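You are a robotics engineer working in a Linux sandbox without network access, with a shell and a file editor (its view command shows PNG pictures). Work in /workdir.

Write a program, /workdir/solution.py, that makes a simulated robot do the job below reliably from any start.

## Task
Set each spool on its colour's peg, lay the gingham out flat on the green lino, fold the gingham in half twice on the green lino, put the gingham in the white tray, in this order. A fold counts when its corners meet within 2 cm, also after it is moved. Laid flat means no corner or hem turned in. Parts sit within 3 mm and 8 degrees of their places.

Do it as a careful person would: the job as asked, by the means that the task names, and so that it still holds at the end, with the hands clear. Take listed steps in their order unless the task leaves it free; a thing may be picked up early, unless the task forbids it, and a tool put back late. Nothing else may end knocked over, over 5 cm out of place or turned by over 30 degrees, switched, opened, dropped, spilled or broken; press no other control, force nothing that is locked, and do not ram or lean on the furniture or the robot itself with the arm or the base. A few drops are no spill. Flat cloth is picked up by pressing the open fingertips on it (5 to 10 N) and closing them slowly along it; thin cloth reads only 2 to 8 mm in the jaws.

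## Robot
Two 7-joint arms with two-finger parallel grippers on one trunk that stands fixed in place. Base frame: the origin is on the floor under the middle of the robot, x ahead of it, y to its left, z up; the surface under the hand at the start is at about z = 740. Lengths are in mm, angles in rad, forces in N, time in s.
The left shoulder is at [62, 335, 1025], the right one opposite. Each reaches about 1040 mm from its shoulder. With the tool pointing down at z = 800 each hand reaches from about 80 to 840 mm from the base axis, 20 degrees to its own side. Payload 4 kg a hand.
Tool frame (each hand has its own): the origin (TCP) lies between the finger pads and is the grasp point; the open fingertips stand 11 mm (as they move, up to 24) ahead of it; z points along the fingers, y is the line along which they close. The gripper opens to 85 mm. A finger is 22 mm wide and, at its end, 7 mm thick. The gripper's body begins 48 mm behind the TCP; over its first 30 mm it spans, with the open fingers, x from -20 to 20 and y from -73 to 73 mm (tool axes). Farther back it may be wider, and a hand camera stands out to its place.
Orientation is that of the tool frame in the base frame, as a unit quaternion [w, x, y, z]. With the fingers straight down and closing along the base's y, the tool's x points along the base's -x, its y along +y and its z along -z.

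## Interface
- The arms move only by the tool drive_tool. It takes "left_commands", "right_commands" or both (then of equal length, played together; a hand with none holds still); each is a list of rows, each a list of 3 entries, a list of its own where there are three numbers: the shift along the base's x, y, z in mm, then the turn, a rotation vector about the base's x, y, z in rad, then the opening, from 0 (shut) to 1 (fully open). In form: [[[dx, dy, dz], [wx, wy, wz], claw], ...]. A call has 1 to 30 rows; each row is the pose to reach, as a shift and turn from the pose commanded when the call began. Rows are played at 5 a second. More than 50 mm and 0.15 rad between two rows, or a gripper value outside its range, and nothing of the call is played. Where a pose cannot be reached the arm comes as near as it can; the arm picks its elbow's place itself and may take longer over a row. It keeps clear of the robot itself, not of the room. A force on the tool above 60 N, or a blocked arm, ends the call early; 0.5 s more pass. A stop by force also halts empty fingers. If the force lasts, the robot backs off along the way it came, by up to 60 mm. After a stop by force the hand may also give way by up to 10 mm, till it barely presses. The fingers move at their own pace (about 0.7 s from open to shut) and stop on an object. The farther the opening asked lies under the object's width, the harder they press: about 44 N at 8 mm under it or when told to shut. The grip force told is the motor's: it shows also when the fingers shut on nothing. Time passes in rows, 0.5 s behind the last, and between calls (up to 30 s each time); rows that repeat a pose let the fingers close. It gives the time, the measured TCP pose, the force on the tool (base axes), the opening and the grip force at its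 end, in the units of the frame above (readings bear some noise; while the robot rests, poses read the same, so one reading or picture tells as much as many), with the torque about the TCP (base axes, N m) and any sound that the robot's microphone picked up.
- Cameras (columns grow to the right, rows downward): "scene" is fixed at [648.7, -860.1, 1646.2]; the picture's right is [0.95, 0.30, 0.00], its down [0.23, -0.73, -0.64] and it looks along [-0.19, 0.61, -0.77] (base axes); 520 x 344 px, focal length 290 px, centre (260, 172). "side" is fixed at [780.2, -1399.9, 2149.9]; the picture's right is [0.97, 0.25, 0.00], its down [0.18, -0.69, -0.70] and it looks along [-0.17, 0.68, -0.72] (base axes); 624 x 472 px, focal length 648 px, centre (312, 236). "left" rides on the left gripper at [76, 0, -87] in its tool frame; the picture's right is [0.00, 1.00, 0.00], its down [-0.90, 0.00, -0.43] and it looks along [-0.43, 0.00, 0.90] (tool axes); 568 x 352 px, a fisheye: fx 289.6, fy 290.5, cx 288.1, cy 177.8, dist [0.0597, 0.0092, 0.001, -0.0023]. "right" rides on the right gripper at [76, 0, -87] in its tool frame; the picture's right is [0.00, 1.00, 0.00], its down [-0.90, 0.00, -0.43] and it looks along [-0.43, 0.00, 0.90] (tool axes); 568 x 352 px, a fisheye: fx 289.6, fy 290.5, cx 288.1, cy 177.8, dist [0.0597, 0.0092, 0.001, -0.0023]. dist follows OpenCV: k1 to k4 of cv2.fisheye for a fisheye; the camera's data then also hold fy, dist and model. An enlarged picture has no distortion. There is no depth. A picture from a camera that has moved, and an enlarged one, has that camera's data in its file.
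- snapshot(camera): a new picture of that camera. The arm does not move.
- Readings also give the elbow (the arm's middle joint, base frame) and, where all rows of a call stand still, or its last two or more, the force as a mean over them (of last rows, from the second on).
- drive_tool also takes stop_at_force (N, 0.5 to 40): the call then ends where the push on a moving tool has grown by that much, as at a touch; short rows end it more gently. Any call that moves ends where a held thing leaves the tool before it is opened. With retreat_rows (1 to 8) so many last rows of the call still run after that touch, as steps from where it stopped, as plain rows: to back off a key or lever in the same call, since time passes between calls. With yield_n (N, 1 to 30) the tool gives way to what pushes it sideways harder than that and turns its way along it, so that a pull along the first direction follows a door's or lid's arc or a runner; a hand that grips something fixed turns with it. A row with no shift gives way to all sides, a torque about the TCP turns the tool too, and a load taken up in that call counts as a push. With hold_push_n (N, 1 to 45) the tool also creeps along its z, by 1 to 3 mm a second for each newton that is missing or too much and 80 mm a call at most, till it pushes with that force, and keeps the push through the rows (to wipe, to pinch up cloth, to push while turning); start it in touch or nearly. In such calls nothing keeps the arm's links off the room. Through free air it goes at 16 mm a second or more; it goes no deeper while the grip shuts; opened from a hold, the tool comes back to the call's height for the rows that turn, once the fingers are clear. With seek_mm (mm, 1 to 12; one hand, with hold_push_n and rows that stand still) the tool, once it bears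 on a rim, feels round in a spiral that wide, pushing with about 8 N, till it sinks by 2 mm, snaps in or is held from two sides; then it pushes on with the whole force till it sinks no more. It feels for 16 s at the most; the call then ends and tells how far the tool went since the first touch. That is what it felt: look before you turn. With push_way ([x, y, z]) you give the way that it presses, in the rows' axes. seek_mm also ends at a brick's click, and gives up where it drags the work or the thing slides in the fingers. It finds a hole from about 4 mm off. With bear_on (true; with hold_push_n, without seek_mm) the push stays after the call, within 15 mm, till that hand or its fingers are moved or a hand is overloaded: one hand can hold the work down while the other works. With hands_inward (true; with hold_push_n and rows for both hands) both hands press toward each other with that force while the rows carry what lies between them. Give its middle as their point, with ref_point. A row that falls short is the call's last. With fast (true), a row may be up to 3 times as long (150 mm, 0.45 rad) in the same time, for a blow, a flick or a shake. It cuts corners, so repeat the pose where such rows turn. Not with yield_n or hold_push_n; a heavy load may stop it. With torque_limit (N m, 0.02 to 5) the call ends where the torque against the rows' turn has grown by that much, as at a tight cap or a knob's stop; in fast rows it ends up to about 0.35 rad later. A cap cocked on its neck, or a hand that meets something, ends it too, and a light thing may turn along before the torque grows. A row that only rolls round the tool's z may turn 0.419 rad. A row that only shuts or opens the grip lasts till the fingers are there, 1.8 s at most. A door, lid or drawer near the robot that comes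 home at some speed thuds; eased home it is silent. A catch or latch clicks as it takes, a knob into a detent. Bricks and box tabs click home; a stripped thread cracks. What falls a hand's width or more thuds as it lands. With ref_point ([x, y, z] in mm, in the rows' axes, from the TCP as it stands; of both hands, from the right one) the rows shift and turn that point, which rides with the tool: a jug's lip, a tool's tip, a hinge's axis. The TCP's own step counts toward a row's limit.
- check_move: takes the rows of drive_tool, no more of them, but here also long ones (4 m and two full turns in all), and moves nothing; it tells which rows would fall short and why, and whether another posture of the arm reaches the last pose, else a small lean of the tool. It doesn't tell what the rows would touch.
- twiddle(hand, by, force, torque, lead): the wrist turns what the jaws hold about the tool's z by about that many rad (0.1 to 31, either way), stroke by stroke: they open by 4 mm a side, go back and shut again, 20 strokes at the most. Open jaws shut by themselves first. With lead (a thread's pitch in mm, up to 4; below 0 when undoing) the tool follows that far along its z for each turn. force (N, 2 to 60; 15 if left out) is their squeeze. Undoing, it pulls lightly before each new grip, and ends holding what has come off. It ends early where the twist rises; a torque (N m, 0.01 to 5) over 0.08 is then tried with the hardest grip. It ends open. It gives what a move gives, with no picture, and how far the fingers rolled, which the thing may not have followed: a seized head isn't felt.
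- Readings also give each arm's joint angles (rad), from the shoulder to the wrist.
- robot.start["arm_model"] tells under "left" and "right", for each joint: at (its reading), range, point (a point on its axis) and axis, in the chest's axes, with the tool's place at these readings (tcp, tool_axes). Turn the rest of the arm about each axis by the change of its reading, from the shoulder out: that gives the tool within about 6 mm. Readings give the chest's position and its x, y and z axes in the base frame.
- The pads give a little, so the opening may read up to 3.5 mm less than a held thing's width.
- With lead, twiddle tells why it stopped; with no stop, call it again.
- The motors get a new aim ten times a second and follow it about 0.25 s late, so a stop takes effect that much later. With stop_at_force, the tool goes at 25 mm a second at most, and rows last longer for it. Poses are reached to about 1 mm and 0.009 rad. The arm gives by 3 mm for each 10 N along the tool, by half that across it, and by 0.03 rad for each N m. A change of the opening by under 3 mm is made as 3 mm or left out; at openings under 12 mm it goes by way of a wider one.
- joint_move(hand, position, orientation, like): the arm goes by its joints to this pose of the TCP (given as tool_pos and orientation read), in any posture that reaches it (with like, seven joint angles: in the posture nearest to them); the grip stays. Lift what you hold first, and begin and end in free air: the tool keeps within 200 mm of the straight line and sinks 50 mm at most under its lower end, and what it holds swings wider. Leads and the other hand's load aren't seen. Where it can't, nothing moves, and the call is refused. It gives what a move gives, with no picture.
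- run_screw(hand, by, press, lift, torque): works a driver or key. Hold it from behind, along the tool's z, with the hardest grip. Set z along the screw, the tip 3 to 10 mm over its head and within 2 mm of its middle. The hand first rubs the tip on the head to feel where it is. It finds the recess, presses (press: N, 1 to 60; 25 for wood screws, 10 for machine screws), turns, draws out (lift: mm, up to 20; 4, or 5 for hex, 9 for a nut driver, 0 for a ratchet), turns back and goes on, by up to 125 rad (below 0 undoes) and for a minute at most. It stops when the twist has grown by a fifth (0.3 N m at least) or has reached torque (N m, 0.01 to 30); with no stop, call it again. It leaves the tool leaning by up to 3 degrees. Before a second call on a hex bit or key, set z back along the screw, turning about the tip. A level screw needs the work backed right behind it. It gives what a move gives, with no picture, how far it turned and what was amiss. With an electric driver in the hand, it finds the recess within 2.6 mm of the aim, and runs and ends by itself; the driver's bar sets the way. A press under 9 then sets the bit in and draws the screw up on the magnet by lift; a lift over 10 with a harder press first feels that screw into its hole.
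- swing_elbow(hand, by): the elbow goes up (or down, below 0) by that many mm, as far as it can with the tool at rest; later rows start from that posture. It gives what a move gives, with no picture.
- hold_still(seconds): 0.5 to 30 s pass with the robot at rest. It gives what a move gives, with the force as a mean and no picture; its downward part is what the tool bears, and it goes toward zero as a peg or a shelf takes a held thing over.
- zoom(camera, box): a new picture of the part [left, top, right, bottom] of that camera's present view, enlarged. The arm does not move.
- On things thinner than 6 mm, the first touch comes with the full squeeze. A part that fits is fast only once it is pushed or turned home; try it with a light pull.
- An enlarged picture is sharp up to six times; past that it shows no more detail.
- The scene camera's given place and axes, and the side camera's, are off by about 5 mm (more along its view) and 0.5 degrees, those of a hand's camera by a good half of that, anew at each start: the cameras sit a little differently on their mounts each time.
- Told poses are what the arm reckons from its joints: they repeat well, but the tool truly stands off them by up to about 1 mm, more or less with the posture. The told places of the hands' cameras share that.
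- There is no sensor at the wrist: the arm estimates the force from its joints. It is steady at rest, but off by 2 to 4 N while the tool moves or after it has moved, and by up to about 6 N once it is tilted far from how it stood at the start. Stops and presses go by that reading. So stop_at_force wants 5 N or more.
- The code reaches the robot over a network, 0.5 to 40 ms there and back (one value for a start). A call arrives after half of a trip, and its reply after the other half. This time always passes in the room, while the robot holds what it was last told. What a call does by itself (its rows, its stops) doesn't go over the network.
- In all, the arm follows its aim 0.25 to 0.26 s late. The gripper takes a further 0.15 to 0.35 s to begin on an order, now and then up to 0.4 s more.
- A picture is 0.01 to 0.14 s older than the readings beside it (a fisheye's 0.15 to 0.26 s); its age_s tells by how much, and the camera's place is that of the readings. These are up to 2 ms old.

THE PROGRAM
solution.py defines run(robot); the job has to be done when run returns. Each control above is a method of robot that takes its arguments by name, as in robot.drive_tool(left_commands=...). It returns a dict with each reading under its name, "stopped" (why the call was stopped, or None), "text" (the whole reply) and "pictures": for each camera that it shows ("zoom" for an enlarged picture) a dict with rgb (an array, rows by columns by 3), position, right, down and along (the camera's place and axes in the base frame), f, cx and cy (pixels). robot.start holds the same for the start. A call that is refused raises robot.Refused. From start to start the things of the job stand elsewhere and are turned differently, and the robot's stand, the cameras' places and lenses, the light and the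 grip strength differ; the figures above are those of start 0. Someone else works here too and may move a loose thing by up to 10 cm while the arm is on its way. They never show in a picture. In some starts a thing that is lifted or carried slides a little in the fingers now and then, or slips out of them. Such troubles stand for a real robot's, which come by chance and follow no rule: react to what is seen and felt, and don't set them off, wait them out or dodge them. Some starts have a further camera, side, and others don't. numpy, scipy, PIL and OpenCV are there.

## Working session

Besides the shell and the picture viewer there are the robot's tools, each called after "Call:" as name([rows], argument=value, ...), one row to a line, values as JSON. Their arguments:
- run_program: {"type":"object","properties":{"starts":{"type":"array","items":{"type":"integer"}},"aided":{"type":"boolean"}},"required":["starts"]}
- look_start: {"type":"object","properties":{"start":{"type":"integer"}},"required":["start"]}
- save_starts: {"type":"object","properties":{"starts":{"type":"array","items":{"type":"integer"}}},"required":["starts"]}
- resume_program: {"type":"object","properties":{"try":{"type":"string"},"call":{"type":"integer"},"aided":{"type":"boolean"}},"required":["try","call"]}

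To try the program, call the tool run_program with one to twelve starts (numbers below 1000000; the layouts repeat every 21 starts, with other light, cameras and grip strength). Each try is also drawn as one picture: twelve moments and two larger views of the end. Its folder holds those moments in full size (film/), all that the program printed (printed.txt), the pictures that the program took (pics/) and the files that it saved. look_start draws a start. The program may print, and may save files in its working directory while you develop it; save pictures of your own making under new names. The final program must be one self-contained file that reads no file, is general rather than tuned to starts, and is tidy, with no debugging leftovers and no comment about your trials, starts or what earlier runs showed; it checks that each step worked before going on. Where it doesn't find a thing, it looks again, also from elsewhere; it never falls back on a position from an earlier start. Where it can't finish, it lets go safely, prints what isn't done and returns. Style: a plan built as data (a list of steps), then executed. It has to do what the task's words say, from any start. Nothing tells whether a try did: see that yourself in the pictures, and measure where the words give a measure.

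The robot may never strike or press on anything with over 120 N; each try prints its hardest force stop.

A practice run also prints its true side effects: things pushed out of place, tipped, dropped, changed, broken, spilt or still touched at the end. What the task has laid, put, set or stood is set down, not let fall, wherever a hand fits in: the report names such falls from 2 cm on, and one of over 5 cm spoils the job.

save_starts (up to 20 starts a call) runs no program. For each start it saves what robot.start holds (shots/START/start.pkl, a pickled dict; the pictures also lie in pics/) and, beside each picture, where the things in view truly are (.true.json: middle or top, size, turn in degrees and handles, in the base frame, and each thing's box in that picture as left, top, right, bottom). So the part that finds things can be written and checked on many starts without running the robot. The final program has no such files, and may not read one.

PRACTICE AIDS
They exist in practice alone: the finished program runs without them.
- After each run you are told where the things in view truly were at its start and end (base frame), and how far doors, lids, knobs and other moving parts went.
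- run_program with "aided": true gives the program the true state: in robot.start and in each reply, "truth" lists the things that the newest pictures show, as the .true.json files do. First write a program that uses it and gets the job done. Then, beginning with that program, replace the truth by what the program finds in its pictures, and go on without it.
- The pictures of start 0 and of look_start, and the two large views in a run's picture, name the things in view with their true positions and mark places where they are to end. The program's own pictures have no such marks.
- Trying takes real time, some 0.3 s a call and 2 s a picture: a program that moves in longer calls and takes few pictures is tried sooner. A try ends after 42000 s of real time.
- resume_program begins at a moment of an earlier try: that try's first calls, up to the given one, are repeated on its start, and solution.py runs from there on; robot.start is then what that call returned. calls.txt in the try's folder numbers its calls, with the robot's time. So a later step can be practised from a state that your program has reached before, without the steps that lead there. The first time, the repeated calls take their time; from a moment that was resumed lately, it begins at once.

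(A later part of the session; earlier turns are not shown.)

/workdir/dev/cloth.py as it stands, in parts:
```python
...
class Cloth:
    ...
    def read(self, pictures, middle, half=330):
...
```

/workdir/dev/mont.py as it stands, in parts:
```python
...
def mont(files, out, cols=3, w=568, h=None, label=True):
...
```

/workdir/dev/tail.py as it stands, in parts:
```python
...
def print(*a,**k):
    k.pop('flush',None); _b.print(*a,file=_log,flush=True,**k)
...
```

```bash
cd /workdir; for s in $(seq 148 159); do echo "=== $s"; grep -E "==|FOLD|TRAY|could not|K seen|K\+ seen|laid \[|fold taken|the job|gingham:" runs/227_start$s/log.txt | sed -E 's/ (l|r)\[[^]]*\] w/ \1w/g; s/\[\[[0-9].*//' | cut -c1-150; done | head -c 29000
```

```text
=== 148
[0 t0] == look the table over
[21 t49] == set each spool on its peg
[128 t182] == make room on the lino
[158 t234] == lay the gingham out flat
[298 t530] == fold the gingham in half
[319 t563] FOLD deeper [3.7 3. ] broader [2. 7.] flaw 7.2 miss [8, 8, 352, 353, 358, 359] 
[319 t563] == fold it in half again
[325 t576] fold taken 20 [7, 7, 351, 353, 356, 358] lw2.8 
[332 t588] K seen [ 395.5 -130.2  801.9] guess off [-16.   -6.6  -0.7] rays 1.5 len 176 lw2.8 
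[339 t601] K+ seen [534.  113.7] q 0.39 from start [ -3.9 233.7] inward 7.9 lw2.8 rw2.5 
[340 t604] laid [6, 9, 45, 48, 49, 51] [517.2  77.4 752.5] lw2.8 rw2.5 
[352 t632] FOLD deeper [0.6 2.6] broader [4.  4.2] flaw 8.3 miss [6, 8, 10, 17, 18, 21] lw23.5 
[352 t632] == put the gingham in the tray
[358 t638] FOLD deeper [0.8 2.8] broader [4.7 4.5] flaw 8.4 miss [6, 8, 10, 17, 18, 21] lw23.5 
[358 t638] TRAY over 329 lw23.5 
[363 t647] fold taken 52 [7, 8, 9, 15, 18, 20] lw23.5 rw3.6 
[371 t659] FOLD deeper [-3.9  4.4] broader [-15.1   4.4] flaw 6.0 miss [6, 8, 10, 16, 19, 20] lw23.5 
[371 t659] TRAY over 326 lw23.5 
[376 t669] fold taken 59 [7, 7, 9, 16, 19, 22] lw23.5 rw8.4 
[386 t684] FOLD deeper [-2.5 17.1] broader [-12.2   1.9] flaw 8.1 miss [5, 11, 14, 21, 23, 34] lw23.5 
could not put the gingham in the tray: the corners do not meet
[390 t689] == lay the gingham out flat
gingham: the gingham is out of reach; looking again
gingham: the gingham is out of reach; looking again
gingham: the gingham is out of reach; looking again
gingham: the gingham is out of reach; looking again
gingham: the gingham is out of reach; looking again
gingham: the gingham is out of reach; looking again
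gingham: the gingham is out of reach; looking again
gingham: the gingham is out of reach; looking again
gingham: the gingham is out of reach; looking again
gingham: the gingham is out of reach; looking again
gingham: the gingham is out of reach; looking again
gingham: the gingham is out of reach; looking again
gingham: the gingham is out of reach; looking again
gingham: the gingham is out of reach; looking again
gingham: the gingham is out of reach; looking again
gingham: the gingham is out of reach; looking again
gingham: the gingham is out of reach; looking again
gingham: the gingham is out of reach; looking again
gingham: the gingham is out of reach; looking again
gingham: the gingham is out of reach; looking again
gingham: the gingham is out of reach; looking again
gingham: the gingham is out of reach; looking again
=== 149
[0 t0] == look the table over
[21 t49] == set each spool on its peg
[144 t209] == make room on the lino
[158 t234] == lay the gingham out flat
[241 t398] == fold the gingham in half
[262 t432] FOLD deeper [4.  4.5] broader [-0.7  5.1] flaw 5.7 miss [4, 6, 373, 374, 378, 379] 
[262 t432] == fold it in half again
[268 t445] fold taken 20 [4, 4, 373, 374, 376, 377] lw2.9 
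[275 t458] K seen [ 394.4 -198.   807.5] guess off [-12.2   7.7   6.2] rays 0.3 len 164 lw2.9 
[282 t473] K+ seen [501.7  99.7] q 0.79 from start [-24.2 244.9] inward 11.5 lw2.9 rw2.5 
[283 t476] laid [3, 4, 49, 49, 51, 51] [487.1  61.6 752.9] lw2.9 rw2.5 
[295 t503] FOLD deeper [-7.3  3.7] broader [5.  7.2] flaw 6.6 miss [4, 5, 5, 8, 9, 12] lw23.8 
[295 t503] == put the gingham in the tray
[301 t510] FOLD deeper [-7.1  3.8] broader [4.7 7.3] flaw 6.5 miss [4, 5, 5, 8, 9, 12] lw23.8 
[301 t510] TRAY over 367 lw23.8 
[306 t519] fold taken 52 [4, 5, 6, 8, 10, 13] lw23.8 rw4.0 
[316 t535] FOLD deeper [ 0.5 10.3] broader [-5.8 16.5] flaw 12.1 miss [3, 10, 13, 17, 19, 21] lw23.8 
[316 t535] TRAY over -17 lw23.8 
[316 t535] == see that the spools are still on their pegs
[320 t541] == take the hands clear
the job is done
=== 150
[0 t0] == look the table over
[21 t51] == set each spool on its peg
[131 t190] == make room on the lino
[145 t213] == lay the gingham out flat
gingham: the fingers missed the cloth; looking again
gingham: stopped in row 4 (right hand): the held thing left the tool; the commanded pose is now the measured one; looking again
[347 t663] == fold the gingham in half
[368 t696] FOLD deeper [3.2 5.2] broader [-3.8  6. ] flaw 6.7 miss [6, 8, 352, 354, 359, 361] 
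[368 t696] == fold it in half again
[374 t710] fold taken 20 [7, 8, 352, 354, 359, 361] lw2.4 
[381 t723] K seen [ 409.4 -314.3  804.3] guess off [-6.3 -9.7  3.5] rays 0.5 len 172 lw2.4 
[388 t736] K+ seen [503.1 -12.1] q 0.63 from start [-31.  232.4] inward 11.0 lw2.4 rw2.7 
[389 t740] laid [7, 25, 39, 42, 47, 50] [488.1 -49.5 753.1] lw2.4 rw2.7 
[401 t768] FOLD deeper [ 2.1 10.6] broader [ 7.8 -3. ] flaw 7.7 miss [8, 8, 16, 21, 23, 28] lw24.5 
[401 t768] == put the gingham in the tray
[407 t776] FOLD deeper [ 2.1 11. ] broader [ 8.2 -3.4] flaw 7.7 miss [8, 8, 16, 21, 23, 28] lw24.5 
[407 t776] TRAY over 383 lw24.5 
[412 t784] fold taken 52 [7, 9, 16, 21, 23, 28] lw24.5 rw10.9 
[422 t801] FOLD deeper [ 2.3 22.6] broader [-0.2 -6.8] flaw 8.6 miss [10, 12, 20, 34, 41, 51] lw24.5 
could not put the gingham in the tray: the corners do not meet
[426 t807] == lay the gingham out flat
gingham: the gingham is out of reach; looking again
gingham: the gingham is out of reach; looking again
gingham: the gingham is out of reach; looking again
gingham: the gingham is out of reach; looking again
gingham: the gingham is out of reach; looking again
gingham: the gingham is out of reach; looking again
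gingham: the gingham is out of reach; looking again
gingham: the gingham is out of reach; looking again
gingham: the gingham is out of reach; looking again
gingham: the gingham is out of reach; looking again
gingham: the gingham is out of reach; looking again
gingham: the gingham is out of reach; looking again
gingham: the gingham is out of reach; looking again
gingham: the gingham is out of reach; looking again
gingham: the gingham is out of reach; looking again
gingham: the gingham is out of reach; looking again
gingham: the gingham is out of reach; looking again
gingham: the gingham is out of reach; looking again
=== 151
[0 t0] == look the table over
[21 t50] == set each spool on its peg
[186 t269] == make room on the lino
[200 t292] == lay the gingham out flat
gingham: a pose is out of reach; looking again
gingham: the cloth is not in the fingers; looking again
[421 t752] == fold the gingham in half
[442 t783] FOLD deeper [-0.1  5.1] broader [1.6 5.4] flaw 6.5 miss [9, 10, 370, 373, 376, 378] 
[442 t783] == fold it in half again
[448 t795] fold taken 20 [6, 10, 371, 373, 374, 376] lw2.3 
[455 t808] K seen [ 416.  -233.5  813.6] guess off [ 5.4 13.9 11.2] rays 25.5 len 156 lw2.3 
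[460 t811] K seen [ 409.5 -230.   806.8] guess off [-1.1 17.4  4.5] rays 18.8 len 162 lw2.3 
[465 t813] K seen [ 414.4 -232.2  812.8] guess off [ 3.8 15.3 10.5] rays 23.6 len 156 lw2.3 
could not fold it in half again: the hanging corners could not be taken
[475 t840] == lay the gingham out flat
[654 t1206] == fold the gingham in half
[675 t1240] FOLD deeper [3.5 2.4] broader [0.9 5.8] flaw 3.2 miss [7, 17, 349, 350, 355, 356] 
[675 t1240] == fold it in half again
[681 t1253] fold taken 20 [6, 17, 349, 349, 354, 354] lw2.8 
[688 t1265] K seen [ 398.3 -243.9  801.4] guess off [-13.    3.7  -1.4] rays 3.0 len 172 lw2.8 
[695 t1279] K+ seen [524.1  47.8] q 0.75 from start [-10.4 235.2] inward 9.4 lw2.8 rw2.3 
[696 t1283] laid [5, 13, 32, 32, 33, 33] [508.6  11.3 753.4] lw2.8 rw2.8 
[708 t1310] FOLD deeper [-4.8  8.7] broader [6.8 4. ] flaw 6.4 miss [5, 8, 9, 9, 10, 10] lw23.7 
[708 t1310] == put the gingham in the tray
[714 t1318] FOLD deeper [-4.7  8.5] broader [6.8 4.1] flaw 6.7 miss [5, 8, 9, 9, 10, 10] lw23.7 
[714 t1318] TRAY over 376 lw23.7 
[719 t1326] fold taken 52 [5, 6, 9, 10, 10, 11] lw23.7 rw3.9 
[729 t1343] FOLD deeper [4.3 7.9] broader [-2.7  8.7] flaw 13.1 miss [9, 10, 10, 16, 17, 24] lw23.7 
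[729 t1343] TRAY over 0 lw23.7 
could not put the gingham in the tray: the gingham lies askew on the tray
[733 t1348] == lay the gingham out flat
gingham: the gingham is out of reach; looking again
=== 152
[0 t0] == look the table over
[21 t51] == set each spool on its peg
[180 t272] == make room on the lino
[194 t295] == lay the gingham out flat
gingham: the fingers missed the cloth; looking again
gingham: no second corner is free; looking again
gingham: no second corner is free; looking again
[414 t778] == fold the gingham in half
[435 t810] FOLD deeper [7.4 4.3] broader [2.  6.4] flaw 8.3 miss [5, 11, 370, 370, 377, 378] 
[435 t810] == fold it in half again
[441 t822] fold taken 20 [5, 12, 368, 368, 377, 377] lw2.9 
[448 t835] K seen [ 421.4 -322.8  814.7] guess off [-12.5   9.3  10.7] rays 0.8 len 159 lw2.9 
[455 t850] K+ seen [508.5 -31.8] q 0.77 from start [-12.8 240.2] inward 5.2 lw2.9 rw2.9 
[456 t852] laid [5, 18, 40, 41, 48, 49] [489.4 -67.3 753.1] lw2.9 rw2.9 
[468 t878] FOLD deeper [7.2 2.6] broader [2.2 8.6] flaw 11.1 miss [4, 5, 9, 26, 28, 30] lw23.6 
[468 t878] == put the gingham in the tray
[474 t886] FOLD deeper [6.9 2.5] broader [2.6 7.9] flaw 10.9 miss [4, 5, 9, 26, 28, 30] lw23.6 
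[474 t886] TRAY over 362 lw23.6 
[479 t894] fold taken 52 [5, 6, 11, 24, 28, 30] lw23.6 rw3.6 
[487 t906] FOLD deeper [3.7 0.5] broader [-11.7  14.1] flaw 10.3 miss [4, 6, 10, 24, 27, 29] lw23.6 
[487 t906] TRAY over 356 lw23.6 
[492 t915] fold taken 59 [4, 6, 10, 29, 32, 33] lw23.6 rw3.6 
[500 t926] FOLD deeper [5.5 1.8] broader [-8.  12.9] flaw 8.2 miss [4, 7, 11, 28, 32, 33] lw23.6 
[500 t926] TRAY over 356 lw23.6 
[505 t934] fold taken 45 [4, 7, 11, 29, 32, 34] lw23.6 rw3.6 
[515 t950] FOLD deeper [2.4 5.8] broader [-7.5 16.3] flaw 11.0 miss [5, 7, 12, 35, 39, 43] lw23.6 
[515 t950] TRAY over -14 lw23.6 
[515 t950] == see that the spools are still on their pegs
[519 t956] == take the hands clear
the job is done
=== 153
[0 t0] == look the table over
[21 t48] == set each spool on its peg
[146 t214] == make room on the lino
[160 t237] == lay the gingham out flat
[265 t435] == fold the gingham in half
[286 t469] FOLD deeper [4.8 5. ] broader [-0.4  3.6] flaw 7.6 miss [8, 16, 373, 373, 380, 380] 
[286 t469] == fold it in half again
[292 t481] fold taken 20 [7, 17, 372, 372, 378, 378] lw2.5 
[299 t494] K seen [ 393.9 -217.6  811.9] guess off [-15.4  -1.7   9. ] rays 1.5 len 165 lw2.5 
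[306 t508] K+ seen [521.   80.4] q 0.74 from start [ -6.  236.1] inward 0.5 lw2.5 rw2.2 
[307 t510] laid [7, 17, 39, 40, 40, 43] [499.6  46.1 753. ] lw2.5 rw2.2 
[319 t537] FOLD deeper [-0.3  0.8] broader [2.3 1. ] flaw 4.9 miss [6, 13, 16, 16, 26, 26] lw24.5 
[319 t537] == put the gingham in the tray
[325 t546] FOLD deeper [-1.2  0.7] broader [2.3 1. ] flaw 4.9 miss [6, 13, 16, 16, 26, 26] lw24.5 
[325 t546] TRAY over 366 lw24.5 
[330 t555] fold taken 52 [6, 13, 27, 28, 32, 33] lw24.5 rw3.6 
[338 t566] FOLD deeper [3.4 9.5] broader [-1.7  3.3] flaw 6.3 miss [7, 14, 25, 26, 31, 32] lw24.5 
[338 t566] TRAY over 381 lw24.5 
[343 t574] fold taken 59 [6, 13, 29, 30, 35, 35] lw24.5 rw5.0 
[353 t591] FOLD deeper [11.3 16.1] broader [-0.4  1.6] flaw 9.9 miss [11, 14, 32, 38, 42, 46] lw24.5 
could not put the gingham in the tray: the corners do not meet
[357 t597] == lay the gingham out flat
gingham: the gingham is out of reach; looking again
gingham: the gingham is out of reach; looking again
gingham: the gingham is out of reach; looking again
gingham: the gingham is out of reach; looking again
gingham: the gingham is out of reach; looking again
gingham: the gingham is out of reach; looking again
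gingham: the gingham is out of reach; looking again
gingham: the gingham is out of reach; looking again
gingham: the gingham is out of reach; looking again
gingham: the gingham is out of reach; looking again
gingham: the gingham is out of reach; looking again
gingham: the gingham is out of reach; looking again
gingham: the gingham is out of reach; looking again
gingham: the gingham is out of reach; looking again
gingham: the gingham is out of reach; looking again
gingham: the gingham is out of reach; looking again
gingham: the gingham is out of reach; looking again
gingham: the gingham is out of reach; looking again
gingham: the gingham is out of reach; looking again
gingham: the gingham is out of reach; looking again
gingham: the gingham is out of reach; looking again
gingham: the gingham is out of reach; looking again
gingham: the gingham is out of reach; looking again
gingham: the gingham is out of reach; looking again
gingham: the gingham is out of reach; looking again
=== 154
[0 t0] == look the table over
[21 t52] == set each spool on its peg
could not set each spool on its peg: not on their pegs: red
[376 t518] == set each spool on its peg
[379 t523] == make room on the lino
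[409 t574] == lay the gingham out flat
[492 t741] == fold the gingham in half
[513 t776] FOLD deeper [4.3 2.8] broader [1.8 2.9] flaw 3.1 miss [3, 7, 356, 356, 356, 357] 
[513 t776] == fold it in half again
[519 t788] fold taken 20 [3, 7, 356, 356, 356, 357] lw2.9 
[526 t803] K seen [ 437.5 -253.   797.6] guess off [-0.5  1.8 -4.7] rays 0.9 len 175 lw2.9 
[533 t817] K+ seen [523.9  33.4] q 0.83 from start [-13.1 228.7] inward 8.1 lw2.9 rw2.3 
[534 t820] laid [2, 3, 47, 47, 49, 49] [506.9  -4.1 753.1] lw2.9 rw2.3 
[546 t847] FOLD deeper [-6.9  3.1] broader [6.9 6.9] flaw 7.0 miss [4, 4, 8, 11, 12, 15] lw24.1 
[546 t847] == put the gingham in the tray
[552 t856] FOLD deeper [-6.7  3.2] broader [6.8 7.5] flaw 7.1 miss [4, 4, 8, 11, 12, 15] lw24.1 
[552 t856] TRAY over 348 lw24.1 
[557 t865] fold taken 52 [3, 7, 7, 10, 14, 16] lw24.1 rw12.0 
[567 t880] FOLD deeper [ 6.1 22.1] broader [ 3.8 11.7] flaw 15.3 miss [2, 28, 28, 29, 56, 57] lw24.1 
could not put the gingham in the tray: the corners do not meet
[571 t886] == lay the gingham out flat
gingham: the gingham is out of reach; looking again
gingham: the gingham is out of reach; looking again
gingham: the gingham is out of reach; looking again
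gingham: the gingham is out of reach; looking again
gingham: the gingham is out of reach; looking again
gingham: the gingham is out of reach; looking again
gingham: the gingham is out of reach; looking again
gingham: the gingham is out of reach; looking again
gingham: the gingham is out of reach; looking again
gingham: the gingham is out of reach; looking again
gingham: the gingham is out of reach; looking again
gingham: the gingham is out of reach; looking again
gingham: the gingham is out of reach; looking again
gingham: the gingham is out of reach; looking again
gingham: the gingham is out of reach; looking again
gingham: the gingham is out of reach; looking again
=== 155
[0 t0] == look the table over
[21 t49] == set each spool on its peg
[128 t186] == make room on the lino
[142 t209] == lay the gingham out flat
[266 t452] == fold the gingham in half
[287 t484] FOLD deeper [8.9 6.2] broader [2.  4.9] flaw 4.2 miss [5, 5, 356, 356, 357, 357] 
[287 t484] == fold it in half again
[293 t497] fold taken 20 [5, 5, 355, 355, 356, 356] lw2.9 
[300 t509] K seen [ 397.7 -218.5  796.9] guess off [-17.5   4.5  -5. ] rays 0.6 len 176 lw2.9 
[307 t523] K+ seen [515.1  61.9] q 0.82 from start [-23.1 225. ] inward 10.9 lw2.9 rw2.5 
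[308 t526] laid [4, 4, 44, 44, 45, 45] [499.8  24.9 752.4] lw2.9 rw2.5 
[320 t555] FOLD deeper [-4.7  1.9] broader [5.5 5.2] flaw 10.2 miss [4, 4, 6, 8, 10, 12] lw23.8 
[320 t555] == put the gingham in the tray
[326 t562] FOLD deeper [-5.1  1.8] broader [5.2 5.1] flaw 9.7 miss [4, 4, 6, 8, 10, 12] lw23.8 
[326 t562] TRAY over 365 lw23.8 
[331 t571] fold taken 52 [4, 5, 7, 9, 10, 13] lw23.8 rw5.0 
[342 t588] FOLD deeper [-2.5 12.5] broader [-2.3 15.6] flaw 13.1 miss [4, 9, 12, 29, 30, 32] lw23.8 
[342 t588] TRAY over -15 lw23.8 
[342 t588] == see that the spools are still on their pegs
[346 t595] == take the hands clear
the job is done
=== 156
[0 t0] == look the table over
[21 t50] == set each spool on its peg
[147 t228] == make room on the lino
[177 t279] == lay the gingham out flat
[273 t480] == fold the gingham in half
[294 t512] FOLD deeper [6.2 2.6] broader [1.5 5.3] flaw 5.9 miss [6, 8, 354, 356, 358, 360] 
[294 t512] == fold it in half again
[300 t524] fold taken 20 [6, 8, 354, 356, 358, 360] lw2.7 
[307 t536] K seen [ 389.4 -229.5  803.3] guess off [-22.4  -4.2   0.9] rays 0.2 len 175 lw2.7 
[314 t550] K+ seen [507.5  64.6] q 0.81 from start [-29.1 229.7] inward 10.8 lw2.7 rw2.4 
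[315 t553] laid [7, 8, 39, 41, 43, 46] [491.6  27.4 753.3] lw2.7 rw2.4 
[327 t580] FOLD deeper [6.7 0.4] broader [7.  6.5] flaw 14.3 miss [4, 4, 7, 10, 11, 13] lw24.0 
[327 t580] == put the gingham in the tray
[333 t587] FOLD deeper [ 6.9 -0.1] broader [6.7 7.1] flaw 14.1 miss [4, 4, 7, 10, 11, 13] lw24.0 
[333 t587] TRAY over 355 lw24.0 
[338 t596] fold taken 52 [5, 5, 8, 10, 13, 13] lw24.0 rw5.3 
[349 t613] FOLD deeper [2.  3.2] broader [-1.7  9.3] flaw 7.2 miss [4, 11, 13, 15, 15, 25] lw24.0 
[349 t613] TRAY over -14 lw24.0 
[349 t613] == see that the spools are still on their pegs
[353 t619] == take the hands clear
the job is done
=== 157
[0 t0] == look the table over
[21 t49] == set each spool on its peg
[207 t324] == make room on the lino
[240 t378] == lay the gingham out flat
gingham: the fingers missed the cloth; looking again
=== 158
[0 t0] == look the table over
[21 t52] == set each spool on its peg
[207 t334] == make room on the lino
[237 t386] == lay the gingham out flat
[365 t661] == fold the gingham in half
[386 t696] FOLD deeper [0.6 3.9] broader [4.2 8.5] flaw 7.9 miss [7, 9, 372, 373, 378, 379] 
[386 t696] == fold it in half again
[392 t709] fold taken 20 [7, 8, 372, 374, 378, 380] lw2.3 
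[399 t721] K seen [ 413.5 -328.7  822.3] guess off [  4.7 -13.1  19.6] rays 0.2 len 158 lw2.3 
[406 t735] K+ seen [509.5  -8. ] q 0.56 from start [-10.9 247.7] inward 3.1 lw2.3 rw1.7 
[407 t737] laid [5, 53, 53, 123, 143, 145] [488.9 -43.8 753.3] lw2.3 rw1.7 
[419 t764] FOLD deeper [ 8.1 21.4] broader [ 0.7 13.2] flaw 20.9 miss [3, 7, 9, 146, 147, 147] lw24.4 
could not fold it in half again: the corners do not meet
[423 t771] == lay the gingham out flat
gingham: the fingers missed the cloth; looking again
[559 t1044] == fold the gingham in half
[580 t1079] FOLD deeper [2.4 2. ] broader [0.6 7.4] flaw 6.6 miss [7, 24, 356, 362, 375, 381] 
[580 t1079] == fold it in half again
[586 t1092] fold taken 20 [7, 24, 356, 362, 375, 381] lw2.3 
[593 t1104] K seen [ 405.7 -310.7  827.8] guess off [-2.5  5.4 23.8] rays 21.3 len 147 lw2.3 
[598 t1107] K seen [ 406.2 -311.   828.2] guess off [-2.1  5.  24.2] rays 21.8 len 147 lw2.3 
[603 t1110] K seen [ 406.3 -310.8  827.7] guess off [-2.   5.2 23.7] rays 21.9 len 147 lw2.3 
could not fold it in half again: the hanging corners could not be taken
[613 t1137] == lay the gingham out flat
gingham: the fingers missed the cloth; looking again
=== 159
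[0 t0] == look the table over
[21 t49] == set each spool on its peg
[160 t233] == make room on the lino
[190 t285] == lay the gingham out flat
[273 t448] == fold the gingham in half
[294 t478] FOLD deeper [3.4 2.3] broader [-0.2  5.1] flaw 5.0 miss [4, 4, 374, 374, 378, 378] 
[294 t478] == fold it in half again
[300 t491] fold taken 20 [4, 4, 373, 373, 377, 377] lw2.4 
[307 t503] K seen [ 421.9 -172.1  811.3] guess off [-6.9  0.6  9.8] rays 0.9 len 162 lw2.4 
[314 t518] K+ seen [512.6 126.7] q 0.80 from start [-11.8 246.7] inward 7.6 lw2.8 rw2.8 
[315 t520] laid [3, 15, 42, 42, 48, 48] [496.5  90.  752.5] lw2.8 rw2.8 
[327 t548] FOLD deeper [4.5 1.7] broader [3.9 3.3] flaw 5.4 miss [3, 5, 5, 15, 18, 19] lw23.4 
[327 t548] == put the gingham in the tray
[333 t557] FOLD deeper [4.6 1.6] broader [4.2 3. ] flaw 5.4 miss [3, 5, 5, 15, 18, 19] lw23.4 
[333 t557] TRAY over 377 lw23.4 
[338 t566] fold taken 52 [4, 5, 5, 17, 19, 20] lw23.4 rw6.3 
[349 t583] FOLD deeper [1.8 4.8] broader [1.3 9.2] flaw 8.2 miss [5, 5, 7, 20, 23, 27] lw23.4 
[349 t583] TRAY over -25 lw23.4 
[349 t583] == see that the spools are still on their pegs
[353 t589] == take the hands clear
the job is done
```

```bash
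cd /workdir
ls runs/227_start155/ | tr '\n' ' '; echo; ls runs/227_start155/pics | tail -30 | tr '\n' ' '; for s in 149 151 154 155 156 159; do echo "== $s"; grep -E "TRAY|fold taken 5" runs/227_start$s/log.txt | cut -c1-260; done; cat dev/mont.py
```

```text
c169.jpg c186.jpg c203.jpg c205.jpg c225.jpg c227.jpg c247.jpg c249.jpg calls.txt film film.png log.txt p302.jpg p331.jpg pics printed.txt solution.py t298.jpg t300.jpg t307.jpg t320.jpg t326.jpg t342.jpg v147.jpg v157.jpg v166.jpg v183.jpg v200.jpg v222.jpg v244.jpg v266.jpg v287.jpg 
310_zoom.json 310_zoom.png 312_zoom.json 312_zoom.png 327_zoom.json 327_zoom.png 329_zoom.json 329_zoom.png 341_zoom.json 341_zoom.png 343_zoom.json 343_zoom.png 346_zoom.json 346_zoom.png 350_zoom.json 350_zoom.png 364_zoom.json 364_zoom.png 368_zoom.json 368_zoom.png 371_zoom.json 371_zoom.png 377_zoom.json 377_zoom.png 384_zoom.json 384_zoom.png 388_zoom.json 388_zoom.png 392_zoom.json 392_zoom.png == 149
[301 t510] TRAY over 367 l[401, 480, 1070] w23.8 [[505, 102, 749], [502, 102, 745], [500, 99, 742], [496, 99, 741]] 0.26
[306 t519] fold taken 52 [4, 5, 6, 8, 10, 13] l[400, 480, 1070] w23.8 r[440, -57, 789] w4.0 [[511, 89, 749], [507, 89, 745], [505, 86, 742], [501, 86, 741]] 0.22
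[316 t535] TRAY over -17 l[400, 480, 1070] w23.8 [[562, -316, 750], [553, -301, 750], [546, -307, 746], [543, -308, 745]] 0.26
== 151
[714 t1318] TRAY over 376 l[400, 480, 1070] w23.7 [[530, 50, 743], [527, 50, 751], [533, 43, 748], [528, 45, 742]] 0.25
[719 t1326] fold taken 52 [5, 6, 9, 10, 10, 11] l[400, 480, 1070] w23.7 r[454, -98, 788] w3.9 [[548, 31, 743], [546, 32, 749], [552, 23, 747], [545, 27, 741]] 0.21
[729 t1343] TRAY over 0 l[400, 480, 1070] w23.7 [[489, -403, 745], [491, -403, 754], [489, -412, 750], [482, -389, 750]] 0.25
== 154
[552 t856] TRAY over 348 l[400, 480, 1070] w24.1 [[521, 33, 743], [527, 29, 746], [529, 27, 749], [518, 33, 741]] 0.26
[557 t865] fold taken 52 [3, 7, 7, 10, 14, 16] l[400, 480, 1070] w24.1 r[451, -117, 790] w12.0 [[518, 40, 743], [524, 37, 746], [527, 32, 750], [516, 40, 741]] 0.23
== 155
[326 t562] TRAY over 365 l[400, 480, 1069] w23.8 [[516, 59, 742], [519, 64, 744], [522, 62, 746], [512, 58, 741]] 0.26
[331 t571] fold taken 52 [4, 5, 7, 9, 10, 13] l[400, 480, 1069] w23.8 r[446, -84, 788] w5.0 [[518, 61, 742], [522, 66, 744], [525, 63, 747], [514, 60, 741]] 0.23
[342 t588] TRAY over -15 l[400, 480, 1069] w23.8 [[543, -327, 746], [549, -320, 747], [566, -344, 750], [539, -327, 745]] 0.27
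== 156
[333 t587] TRAY over 355 l[400, 480, 1070] w24.0 [[510, 63, 742], [517, 65, 743], [520, 62, 744], [507, 60, 741]] 0.26
[338 t596] fold taken 52 [5, 5, 8, 10, 13, 13] l[400, 480, 1070] w24.0 r[443, -82, 788] w5.3 [[516, 59, 743], [524, 61, 743], [525, 56, 744], [512, 57, 741]] 0.22
[349 t613] TRAY over -14 l[400, 480, 1070] w24.0 [[508, -341, 747], [512, -341, 748], [516, -353, 749], [498, -336, 745]] 0.25
== 159
[333 t557] TRAY over 377 l[400, 480, 1070] w23.4 [[514, 122, 758], [511, 131, 746], [513, 130, 742], [510, 129, 741]] 0.26
[338 t566] fold taken 52 [4, 5, 5, 17, 19, 20] l[400, 480, 1070] w23.4 r[449, -30, 788] w6.3 [[520, 114, 757], [515, 126, 746], [518, 126, 742], [514, 125, 741]] 0.22
[349 t583] TRAY over -25 l[400, 480, 1070] w23.4 [[519, -285, 761], [508, -271, 751], [509, -270, 746], [504, -269, 745]] 0.26
import sys, cv2, numpy as np
def mont(files, out, cols=3, w=568, h=None, label=True):
    ims=[]
    for f in files:
        im=cv2.imread(f) if isinstance(f,str) else f
        hh=h or int(im.shape[0]*w/im.shape[1])
        s=min(w/im.shape[1], hh/im.shape[0])
        im=cv2.resize(im,(int(im.shape[1]*s),int(im.shape[0]*s)),interpolation=cv2.INTER_AREA if s<1 else cv2.INTER_CUBIC)
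        if label and isinstance(f,str): cv2.putText(im,f.split('/')[-1][:-4],(3,14),0,0.5,(0,255,255),1)
        ims.append(im)
    rows=[]
    for i in range(0,len(ims),cols):
        r=ims[i:i+cols]; H=max(x.shape[0] for x in r)
        row=np.zeros((H,w*cols,3),np.uint8)
        for j,x in enumerate(r): row[:x.shape[0],j*w:j*w+x.shape[1]]=x
        rows.append(row)
    cv2.imwrite(out,np.vstack(rows))
if __name__=='__main__':
    mont(sys.argv[4:], sys.argv[1], int(sys.argv[2]), int(sys.argv[3]))
```

```bash
cd /workdir; python3 - <<'E'
import sys,glob; sys.path.insert(0,'dev')
from mont import mont
F=[]
for s in (149,151,154,155,156,159):
    d=f'runs/227_start{s}/'
    t=sorted(glob.glob(d+'t*.jpg')); p=sorted(glob.glob(d+'p[0-9]*.jpg'))
    F+=[t[-2],p[-1],t[-1]]
mont(F,'view/m.png',6,330)
E
```

```text
(no output)
```

View /workdir/view/m.png

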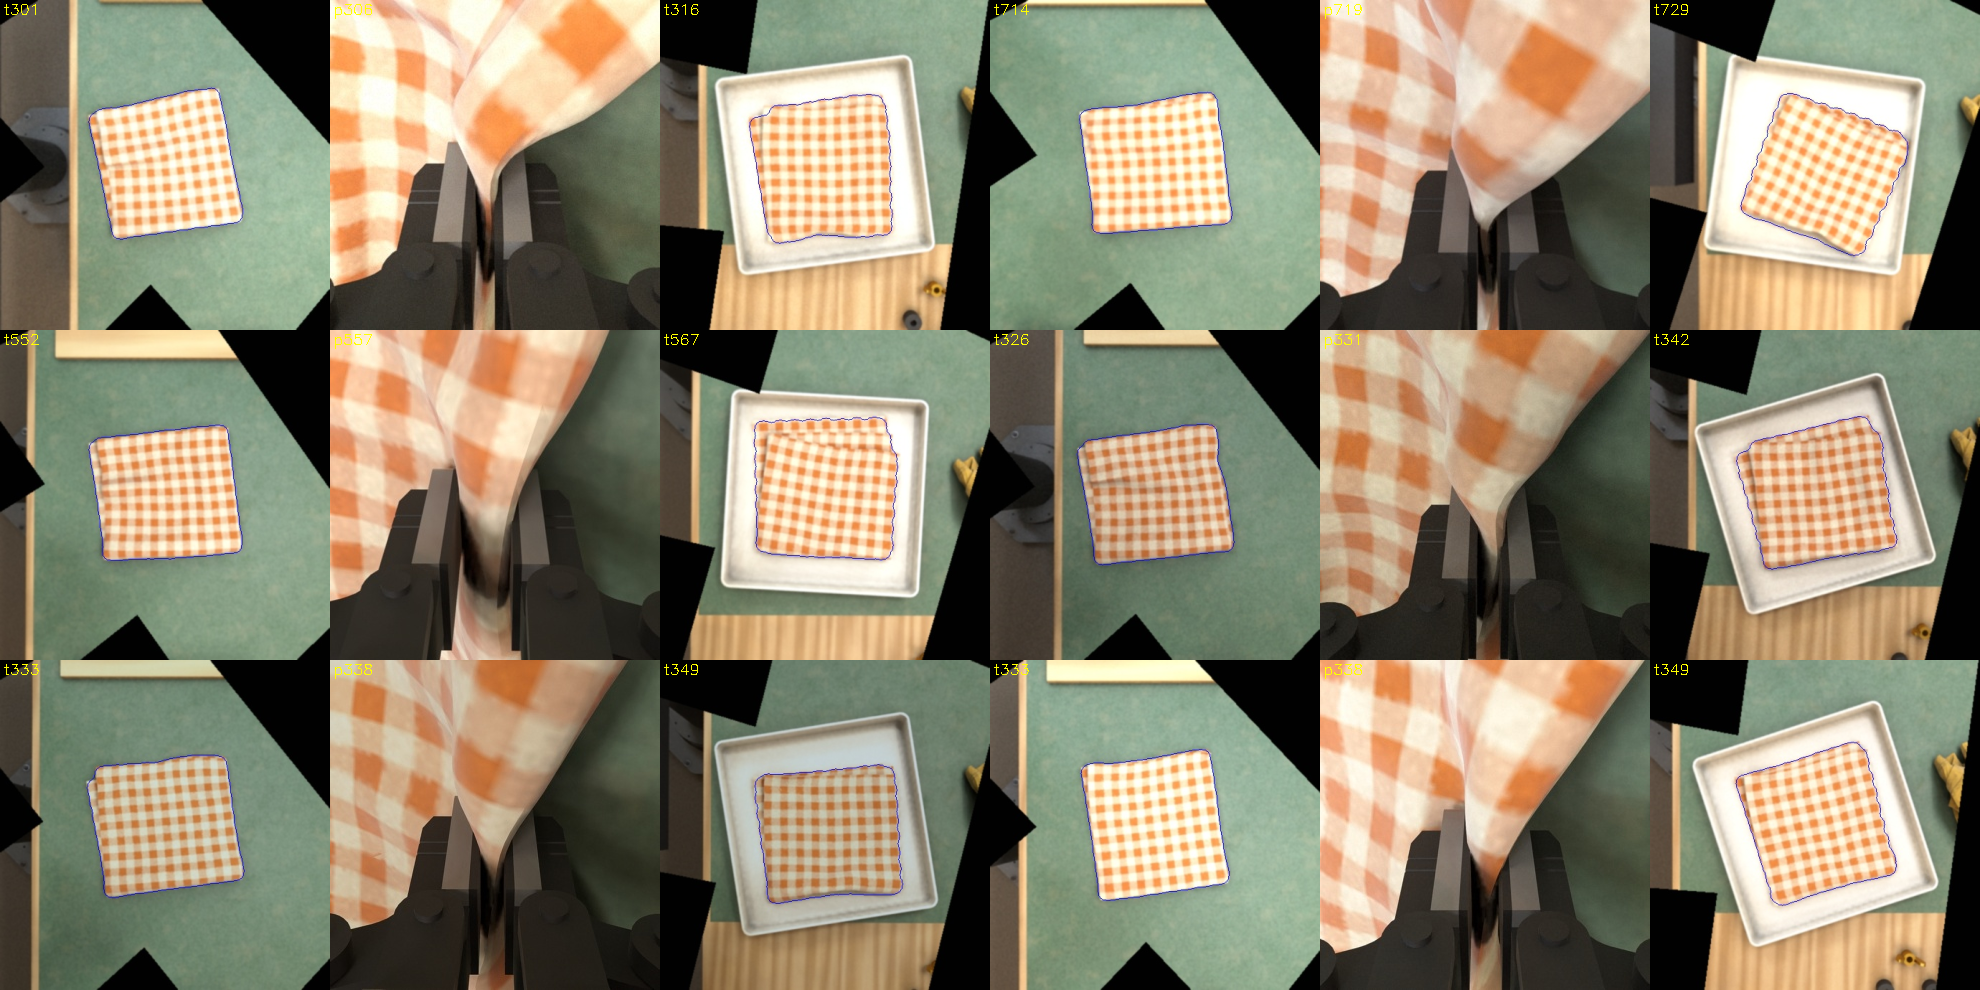

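```bash
cd /workdir; cat > dev/sq.py <<'E'
import sys,glob,re,cv2,numpy as np,os
def turn(f):
    im=cv2.imread(f).astype(int); m=(im[...,0]-np.maximum(im[...,1],im[...,2]))>35
    ys,xs=np.nonzero(m); P=np.c_[xs,im.shape[0]-ys].astype(np.float32)
    a=cv2.minAreaRect(P)[2]; return (a+45)%90-45
for d in sys.argv[1:]:
    L=open(d+'/log.txt').read().split('\n'); order=None; print('==',d)
    for l in L:
        m=re.match(r'\[(\d+) t\d+\] (FOLD|laid \[|fold taken 20|pinched K|hem level|K\+ seen).*(\[\[\d.*\]\])',l)
        if not m: continue
        T=np.array(eval(m[3]),float)
        if m[2]=='fold taken 20':
            o=np.argsort(T[:,1]); lo=sorted(o[:2],key=lambda i:T[i,2]); hi=sorted(o[2:],key=lambda i:T[i,2])
            bp,tp=hi; bm=[i for i in lo if (i-bp)%2==1][0]; tm=[i for i in lo if i!=bm][0]; order=[bp,tp,tm,bm]
            print(' strip T+-B+',(T[tp]-T[bp]).astype(int),' T- -B-',(T[tm]-T[bm]).astype(int)); continue
        if order is None: continue
        if m[2]!='FOLD': print('  ',m[2],'T- -B-',(T[order[2]]-T[order[3]]).astype(int)); continue
        f=f'{d}/t{int(m[1]):03d}.jpg'
        if not os.path.exists(f): continue
        a=np.radians(turn(f)); R=np.array([[np.cos(a),np.sin(a)],[-np.sin(a),np.cos(a)]])
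        D=(T[order][:,:2]-T[order[0],:2])@R.T
        print('  ',m[1],'turn %3d'%np.degrees(a),*[f'{n}({int(round(u))},{int(round(v))},z{int(z)-740})' for n,(u,v),z in list(zip(('B+','T+','T-','B-'),D,T[order][:,2]))[1:]])
E
python3 dev/sq.py runs/227_start1{48,49,50,51,52,53,54,55,56,58,59}
```

```text
== runs/227_start148
 strip T+-B+ [ 5 -5  2]  T- -B- [ 2 -2  6]
   pinched K T- -B- [ 0 -8  4]
   hem level T- -B- [-5 -3  8]
   K+ seen T- -B- [-5  2  7]
   laid [ T- -B- [-6  2  6]
   352 turn   5 T+(5,-4,z2) T-(0,3,z8) B-(8,-11,z17)
   358 turn   5 T+(5,-4,z2) T-(0,3,z8) B-(8,-11,z17)
   371 turn   7 T+(4,-5,z2) T-(1,3,z8) B-(3,-15,z15)
   386 turn  -8 T+(2,-14,z8) T-(0,-10,z11) B-(-1,-33,z17)
== runs/227_start149
 strip T+-B+ [-4  1  0]  T- -B- [-3 -3 -1]
   pinched K T- -B- [-1 -1  0]
   hem level T- -B- [ 4 -2  1]
   K+ seen T- -B- [2 0 3]
   laid [ T- -B- [2 0 3]
   295 turn  11 T+(-4,1,z1) T-(6,2,z9) B-(3,3,z5)
   301 turn  11 T+(-4,1,z1) T-(5,2,z9) B-(3,3,z5)
   316 turn   7 T+(-3,-1,z5) T-(15,-11,z10) B-(8,5,z10)
== runs/227_start150
 strip T+-B+ [-3  7  0]  T- -B- [-6  2 -3]
   pinched K T- -B- [-2 38 -6]
   hem level T- -B- [-16  10 -22]
   K+ seen T- -B- [-14  -5 -20]
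   laid [ T- -B- [-10  -8 -22]
   401 turn   8 T+(-4,7,z1) T-(-9,-8,z18) B-(-5,15,z2)
   407 turn   8 T+(-4,7,z1) T-(-9,-8,z18) B-(-5,15,z2)
   422 turn  -5 T+(-3,20,z6) T-(-9,-28,z22) B-(-4,11,z9)
== runs/227_start151
 strip T+-B+ [ 7 -3  6]  T- -B- [1 3 5]
 strip T+-B+ [16  4  4]  T- -B- [6 0 2]
   pinched K T- -B- [ 0 -5  1]
   hem level T- -B- [-1 -1  5]
   K+ seen T- -B- [-2  2  3]
   laid [ T- -B- [-3  2  3]
   708 turn   6 T+(3,5,z3) T-(0,5,z11) B-(5,-3,z8)
   714 turn   6 T+(3,5,z3) T-(0,5,z11) B-(5,-3,z8)
   729 turn -21 T+(12,-11,z5) T-(13,-10,z14) B-(15,-19,z10)
== runs/227_start152
 strip T+-B+ [5 0 2]  T- -B- [4 9 7]
   pinched K T- -B- [ -1 -19   1]
   hem level T- -B- [ 4 -7 17]
   K+ seen T- -B- [ 5  5 16]
   laid [ T- -B- [ 2  5 17]
   468 turn   6 T+(5,-1,z2) T-(9,-1,z4) B-(9,-20,z21)
   474 turn   6 T+(5,-1,z2) T-(9,-1,z4) B-(9,-20,z21)
   487 turn   2 T+(4,0,z2) T-(10,-1,z4) B-(9,-18,z21)
   500 turn   3 T+(4,0,z2) T-(10,-4,z3) B-(10,-26,z20)
   515 turn  -3 T+(4,-2,z7) T-(10,-4,z9) B-(13,-35,z25)
== runs/227_start153
 strip T+-B+ [2 0 7]  T- -B- [-5  6 15]
   pinched K T- -B- [ 2 16  6]
   hem level T- -B- [-14   7 -10]
   K+ seen T- -B- [-13  -2 -11]
   laid [ T- -B- [-12  -2 -12]
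   319 turn   0 T+(3,0,z6) T-(-9,-23,z9) B-(3,-13,z9)
   325 turn   0 T+(3,0,z6) T-(-9,-23,z9) B-(3,-13,z9)
   338 turn  -1 T+(3,1,z7) T-(-7,-29,z9) B-(6,-24,z11)
   353 turn   8 T+(4,-10,z11) T-(-8,-45,z12) B-(4,-41,z14)
== runs/227_start154
 strip T+-B+ [3 0 1]  T- -B- [6 1 3]
   pinched K T- -B- [ 1 -1 -1]
   hem level T- -B- [-1  1  0]
   K+ seen T- -B- [-1  0 -2]
   laid [ T- -B- [-1  0 -2]
   546 turn   6 T+(3,0,z3) T-(8,-5,z6) B-(10,-7,z9)
   552 turn   6 T+(3,0,z3) T-(8,-5,z6) B-(10,-7,z9)
   567 turn   0 T+(2,0,z6) T-(9,-27,z11) B-(19,-53,z12)
== runs/227_start155
 strip T+-B+ [5 1 2]  T- -B- [4 0 3]
   pinched K T- -B- [ 1 -1  0]
   hem level T- -B- [-3  1  0]
   K+ seen T- -B- [-2  0 -2]
   laid [ T- -B- [-3  0 -2]
   320 turn   8 T+(4,0,z2) T-(8,5,z4) B-(10,2,z6)
   326 turn   8 T+(4,0,z2) T-(8,5,z4) B-(10,2,z6)
   342 turn   9 T+(4,-1,z6) T-(11,5,z7) B-(24,-21,z10)
== runs/227_start156
 strip T+-B+ [5 2 2]  T- -B- [4 4 5]
   pinched K T- -B- [ 1  4 -1]
   hem level T- -B- [-4  3 -4]
   K+ seen T- -B- [-3 -1 -7]
   laid [ T- -B- [-3 -1 -7]
   327 turn   8 T+(3,3,z2) T-(11,4,z3) B-(13,0,z4)
   333 turn   7 T+(3,3,z2) T-(11,4,z3) B-(13,0,z4)
   349 turn   4 T+(10,-6,z7) T-(14,-6,z8) B-(17,-18,z9)
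== runs/227_start158
 strip T+-B+ [ 4 -6  1]  T- -B- [ 5 -2  6]
   pinched K T- -B- [ 40 -21   4]
   hem level T- -B- [160  28 172]
   K+ seen T- -B- [ 83 106 122]
   laid [ T- -B- [ 40 109  41]
   419 turn   0 T+(2,-2,z2) T-(9,-3,z1) B-(-41,-141,z6)
 strip T+-B+ [15 19  3]  T- -B- [-2  6  4]
== runs/227_start159
 strip T+-B+ [4 0 1]  T- -B- [1 4 1]
   pinched K T- -B- [ -1 -16   4]
   hem level T- -B- [ 1 -7 14]
   K+ seen T- -B- [ 2  5 14]
   laid [ T- -B- [-1  5 14]
   327 turn   8 T+(3,1,z2) T-(1,2,z6) B-(3,-8,z18)
   333 turn   8 T+(3,1,z2) T-(1,2,z6) B-(3,-8,z18)
   349 turn  16 T+(5,-2,z6) T-(3,-3,z11) B-(10,-20,z21)
```

```bash
cd /workdir; sed -i 's/|pinched K|/|pinched K|K seen|/' dev/sq.py; python3 dev/sq.py runs/227_start1{48,49,50,51,52,53,54,55,56,58,59} | grep -E "==|strip|K seen|pinched" | uniq; python3 - <<'E'
import sys,glob,re; sys.path.insert(0,'dev')
from mont import mont
import cv2
F=[]
for s,c in ((149,275),(154,526),(155,300),(156,307),(148,332),(152,448),(150,381),(151,455),(153,299),(158,399),(158,593),(159,307)):
    d=f'runs/227_start{s}/'
    for k in (c-2,c):
        im=cv2.resize(cv2.imread(d+f't{k:03d}.jpg'),(250,250)); cv2.putText(im,f'{s}',(3,20),0,.7,(0,255,255),2); F.append(im)
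mont(F,'view/m.png',8,250)
E
sed -n 1,12p runs/227_start155/calls.txt | cut -c1-200; sed -n 296,302p runs/227_start155/calls.txt | cut -c1-200
```

```text
== runs/227_start148
 strip T+-B+ [ 5 -5  2]  T- -B- [ 2 -2  6]
   K seen T- -B- [ 22 -14   1]
   pinched K T- -B- [ 0 -8  4]
== runs/227_start149
 strip T+-B+ [-4  1  0]  T- -B- [-3 -3 -1]
   K seen T- -B- [-23  15   0]
   pinched K T- -B- [-1 -1  0]
== runs/227_start150
 strip T+-B+ [-3  7  0]  T- -B- [-6  2 -3]
   K seen T- -B- [-32  30  -2]
   pinched K T- -B- [-2 38 -6]
== runs/227_start151
 strip T+-B+ [ 7 -3  6]  T- -B- [1 3 5]
   K seen T- -B- [18 -4  3]
 strip T+-B+ [16  4  4]  T- -B- [6 0 2]
   K seen T- -B- [ 5  0 -1]
   pinched K T- -B- [ 0 -5  1]
== runs/227_start152
 strip T+-B+ [5 0 2]  T- -B- [4 9 7]
   K seen T- -B- [ 29 -24   0]
   pinched K T- -B- [ -1 -19   1]
== runs/227_start153
 strip T+-B+ [2 0 7]  T- -B- [-5  6 15]
   K seen T- -B- [40 17  5]
   pinched K T- -B- [ 2 16  6]
== runs/227_start154
 strip T+-B+ [3 0 1]  T- -B- [6 1 3]
   K seen T- -B- [15 -6 -1]
   pinched K T- -B- [ 1 -1 -1]
== runs/227_start155
 strip T+-B+ [5 1 2]  T- -B- [4 0 3]
   K seen T- -B- [4 1 1]
   pinched K T- -B- [ 1 -1  0]
== runs/227_start156
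 strip T+-B+ [5 2 2]  T- -B- [4 4 5]
   K seen T- -B- [ 6  5 -2]
   pinched K T- -B- [ 1  4 -1]
== runs/227_start158
 strip T+-B+ [ 4 -6  1]  T- -B- [ 5 -2  6]
   K seen T- -B- [ 48 -27   4]
   pinched K T- -B- [ 40 -21   4]
 strip T+-B+ [15 19  3]  T- -B- [-2  6  4]
   K seen T- -B- [ 16 -11   2]
== runs/227_start159
 strip T+-B+ [4 0 1]  T- -B- [1 4 1]
   K seen T- -B- [ 25 -17   2]
   pinched K T- -B- [ -1 -16   4]
1 7.6 s joint_move
2 15.3 s joint_move
3 19.9 s drive_tool
4 20.9 s hold_still
5 20.9 s zoom
6 22.0 s hold_still
7 22.0 s zoom
8 28.2 s drive_tool
9 29.2 s hold_still
10 29.2 s zoom
11 30.3 s hold_still
12 30.3 s zoom
296 507.3 s drive_tool
297 508.3 s hold_still
298 508.4 s zoom
299 509.4 s hold_still
300 509.4 s zoom
301 511.6 s drive_tool
302 513.5 s drive_tool
```

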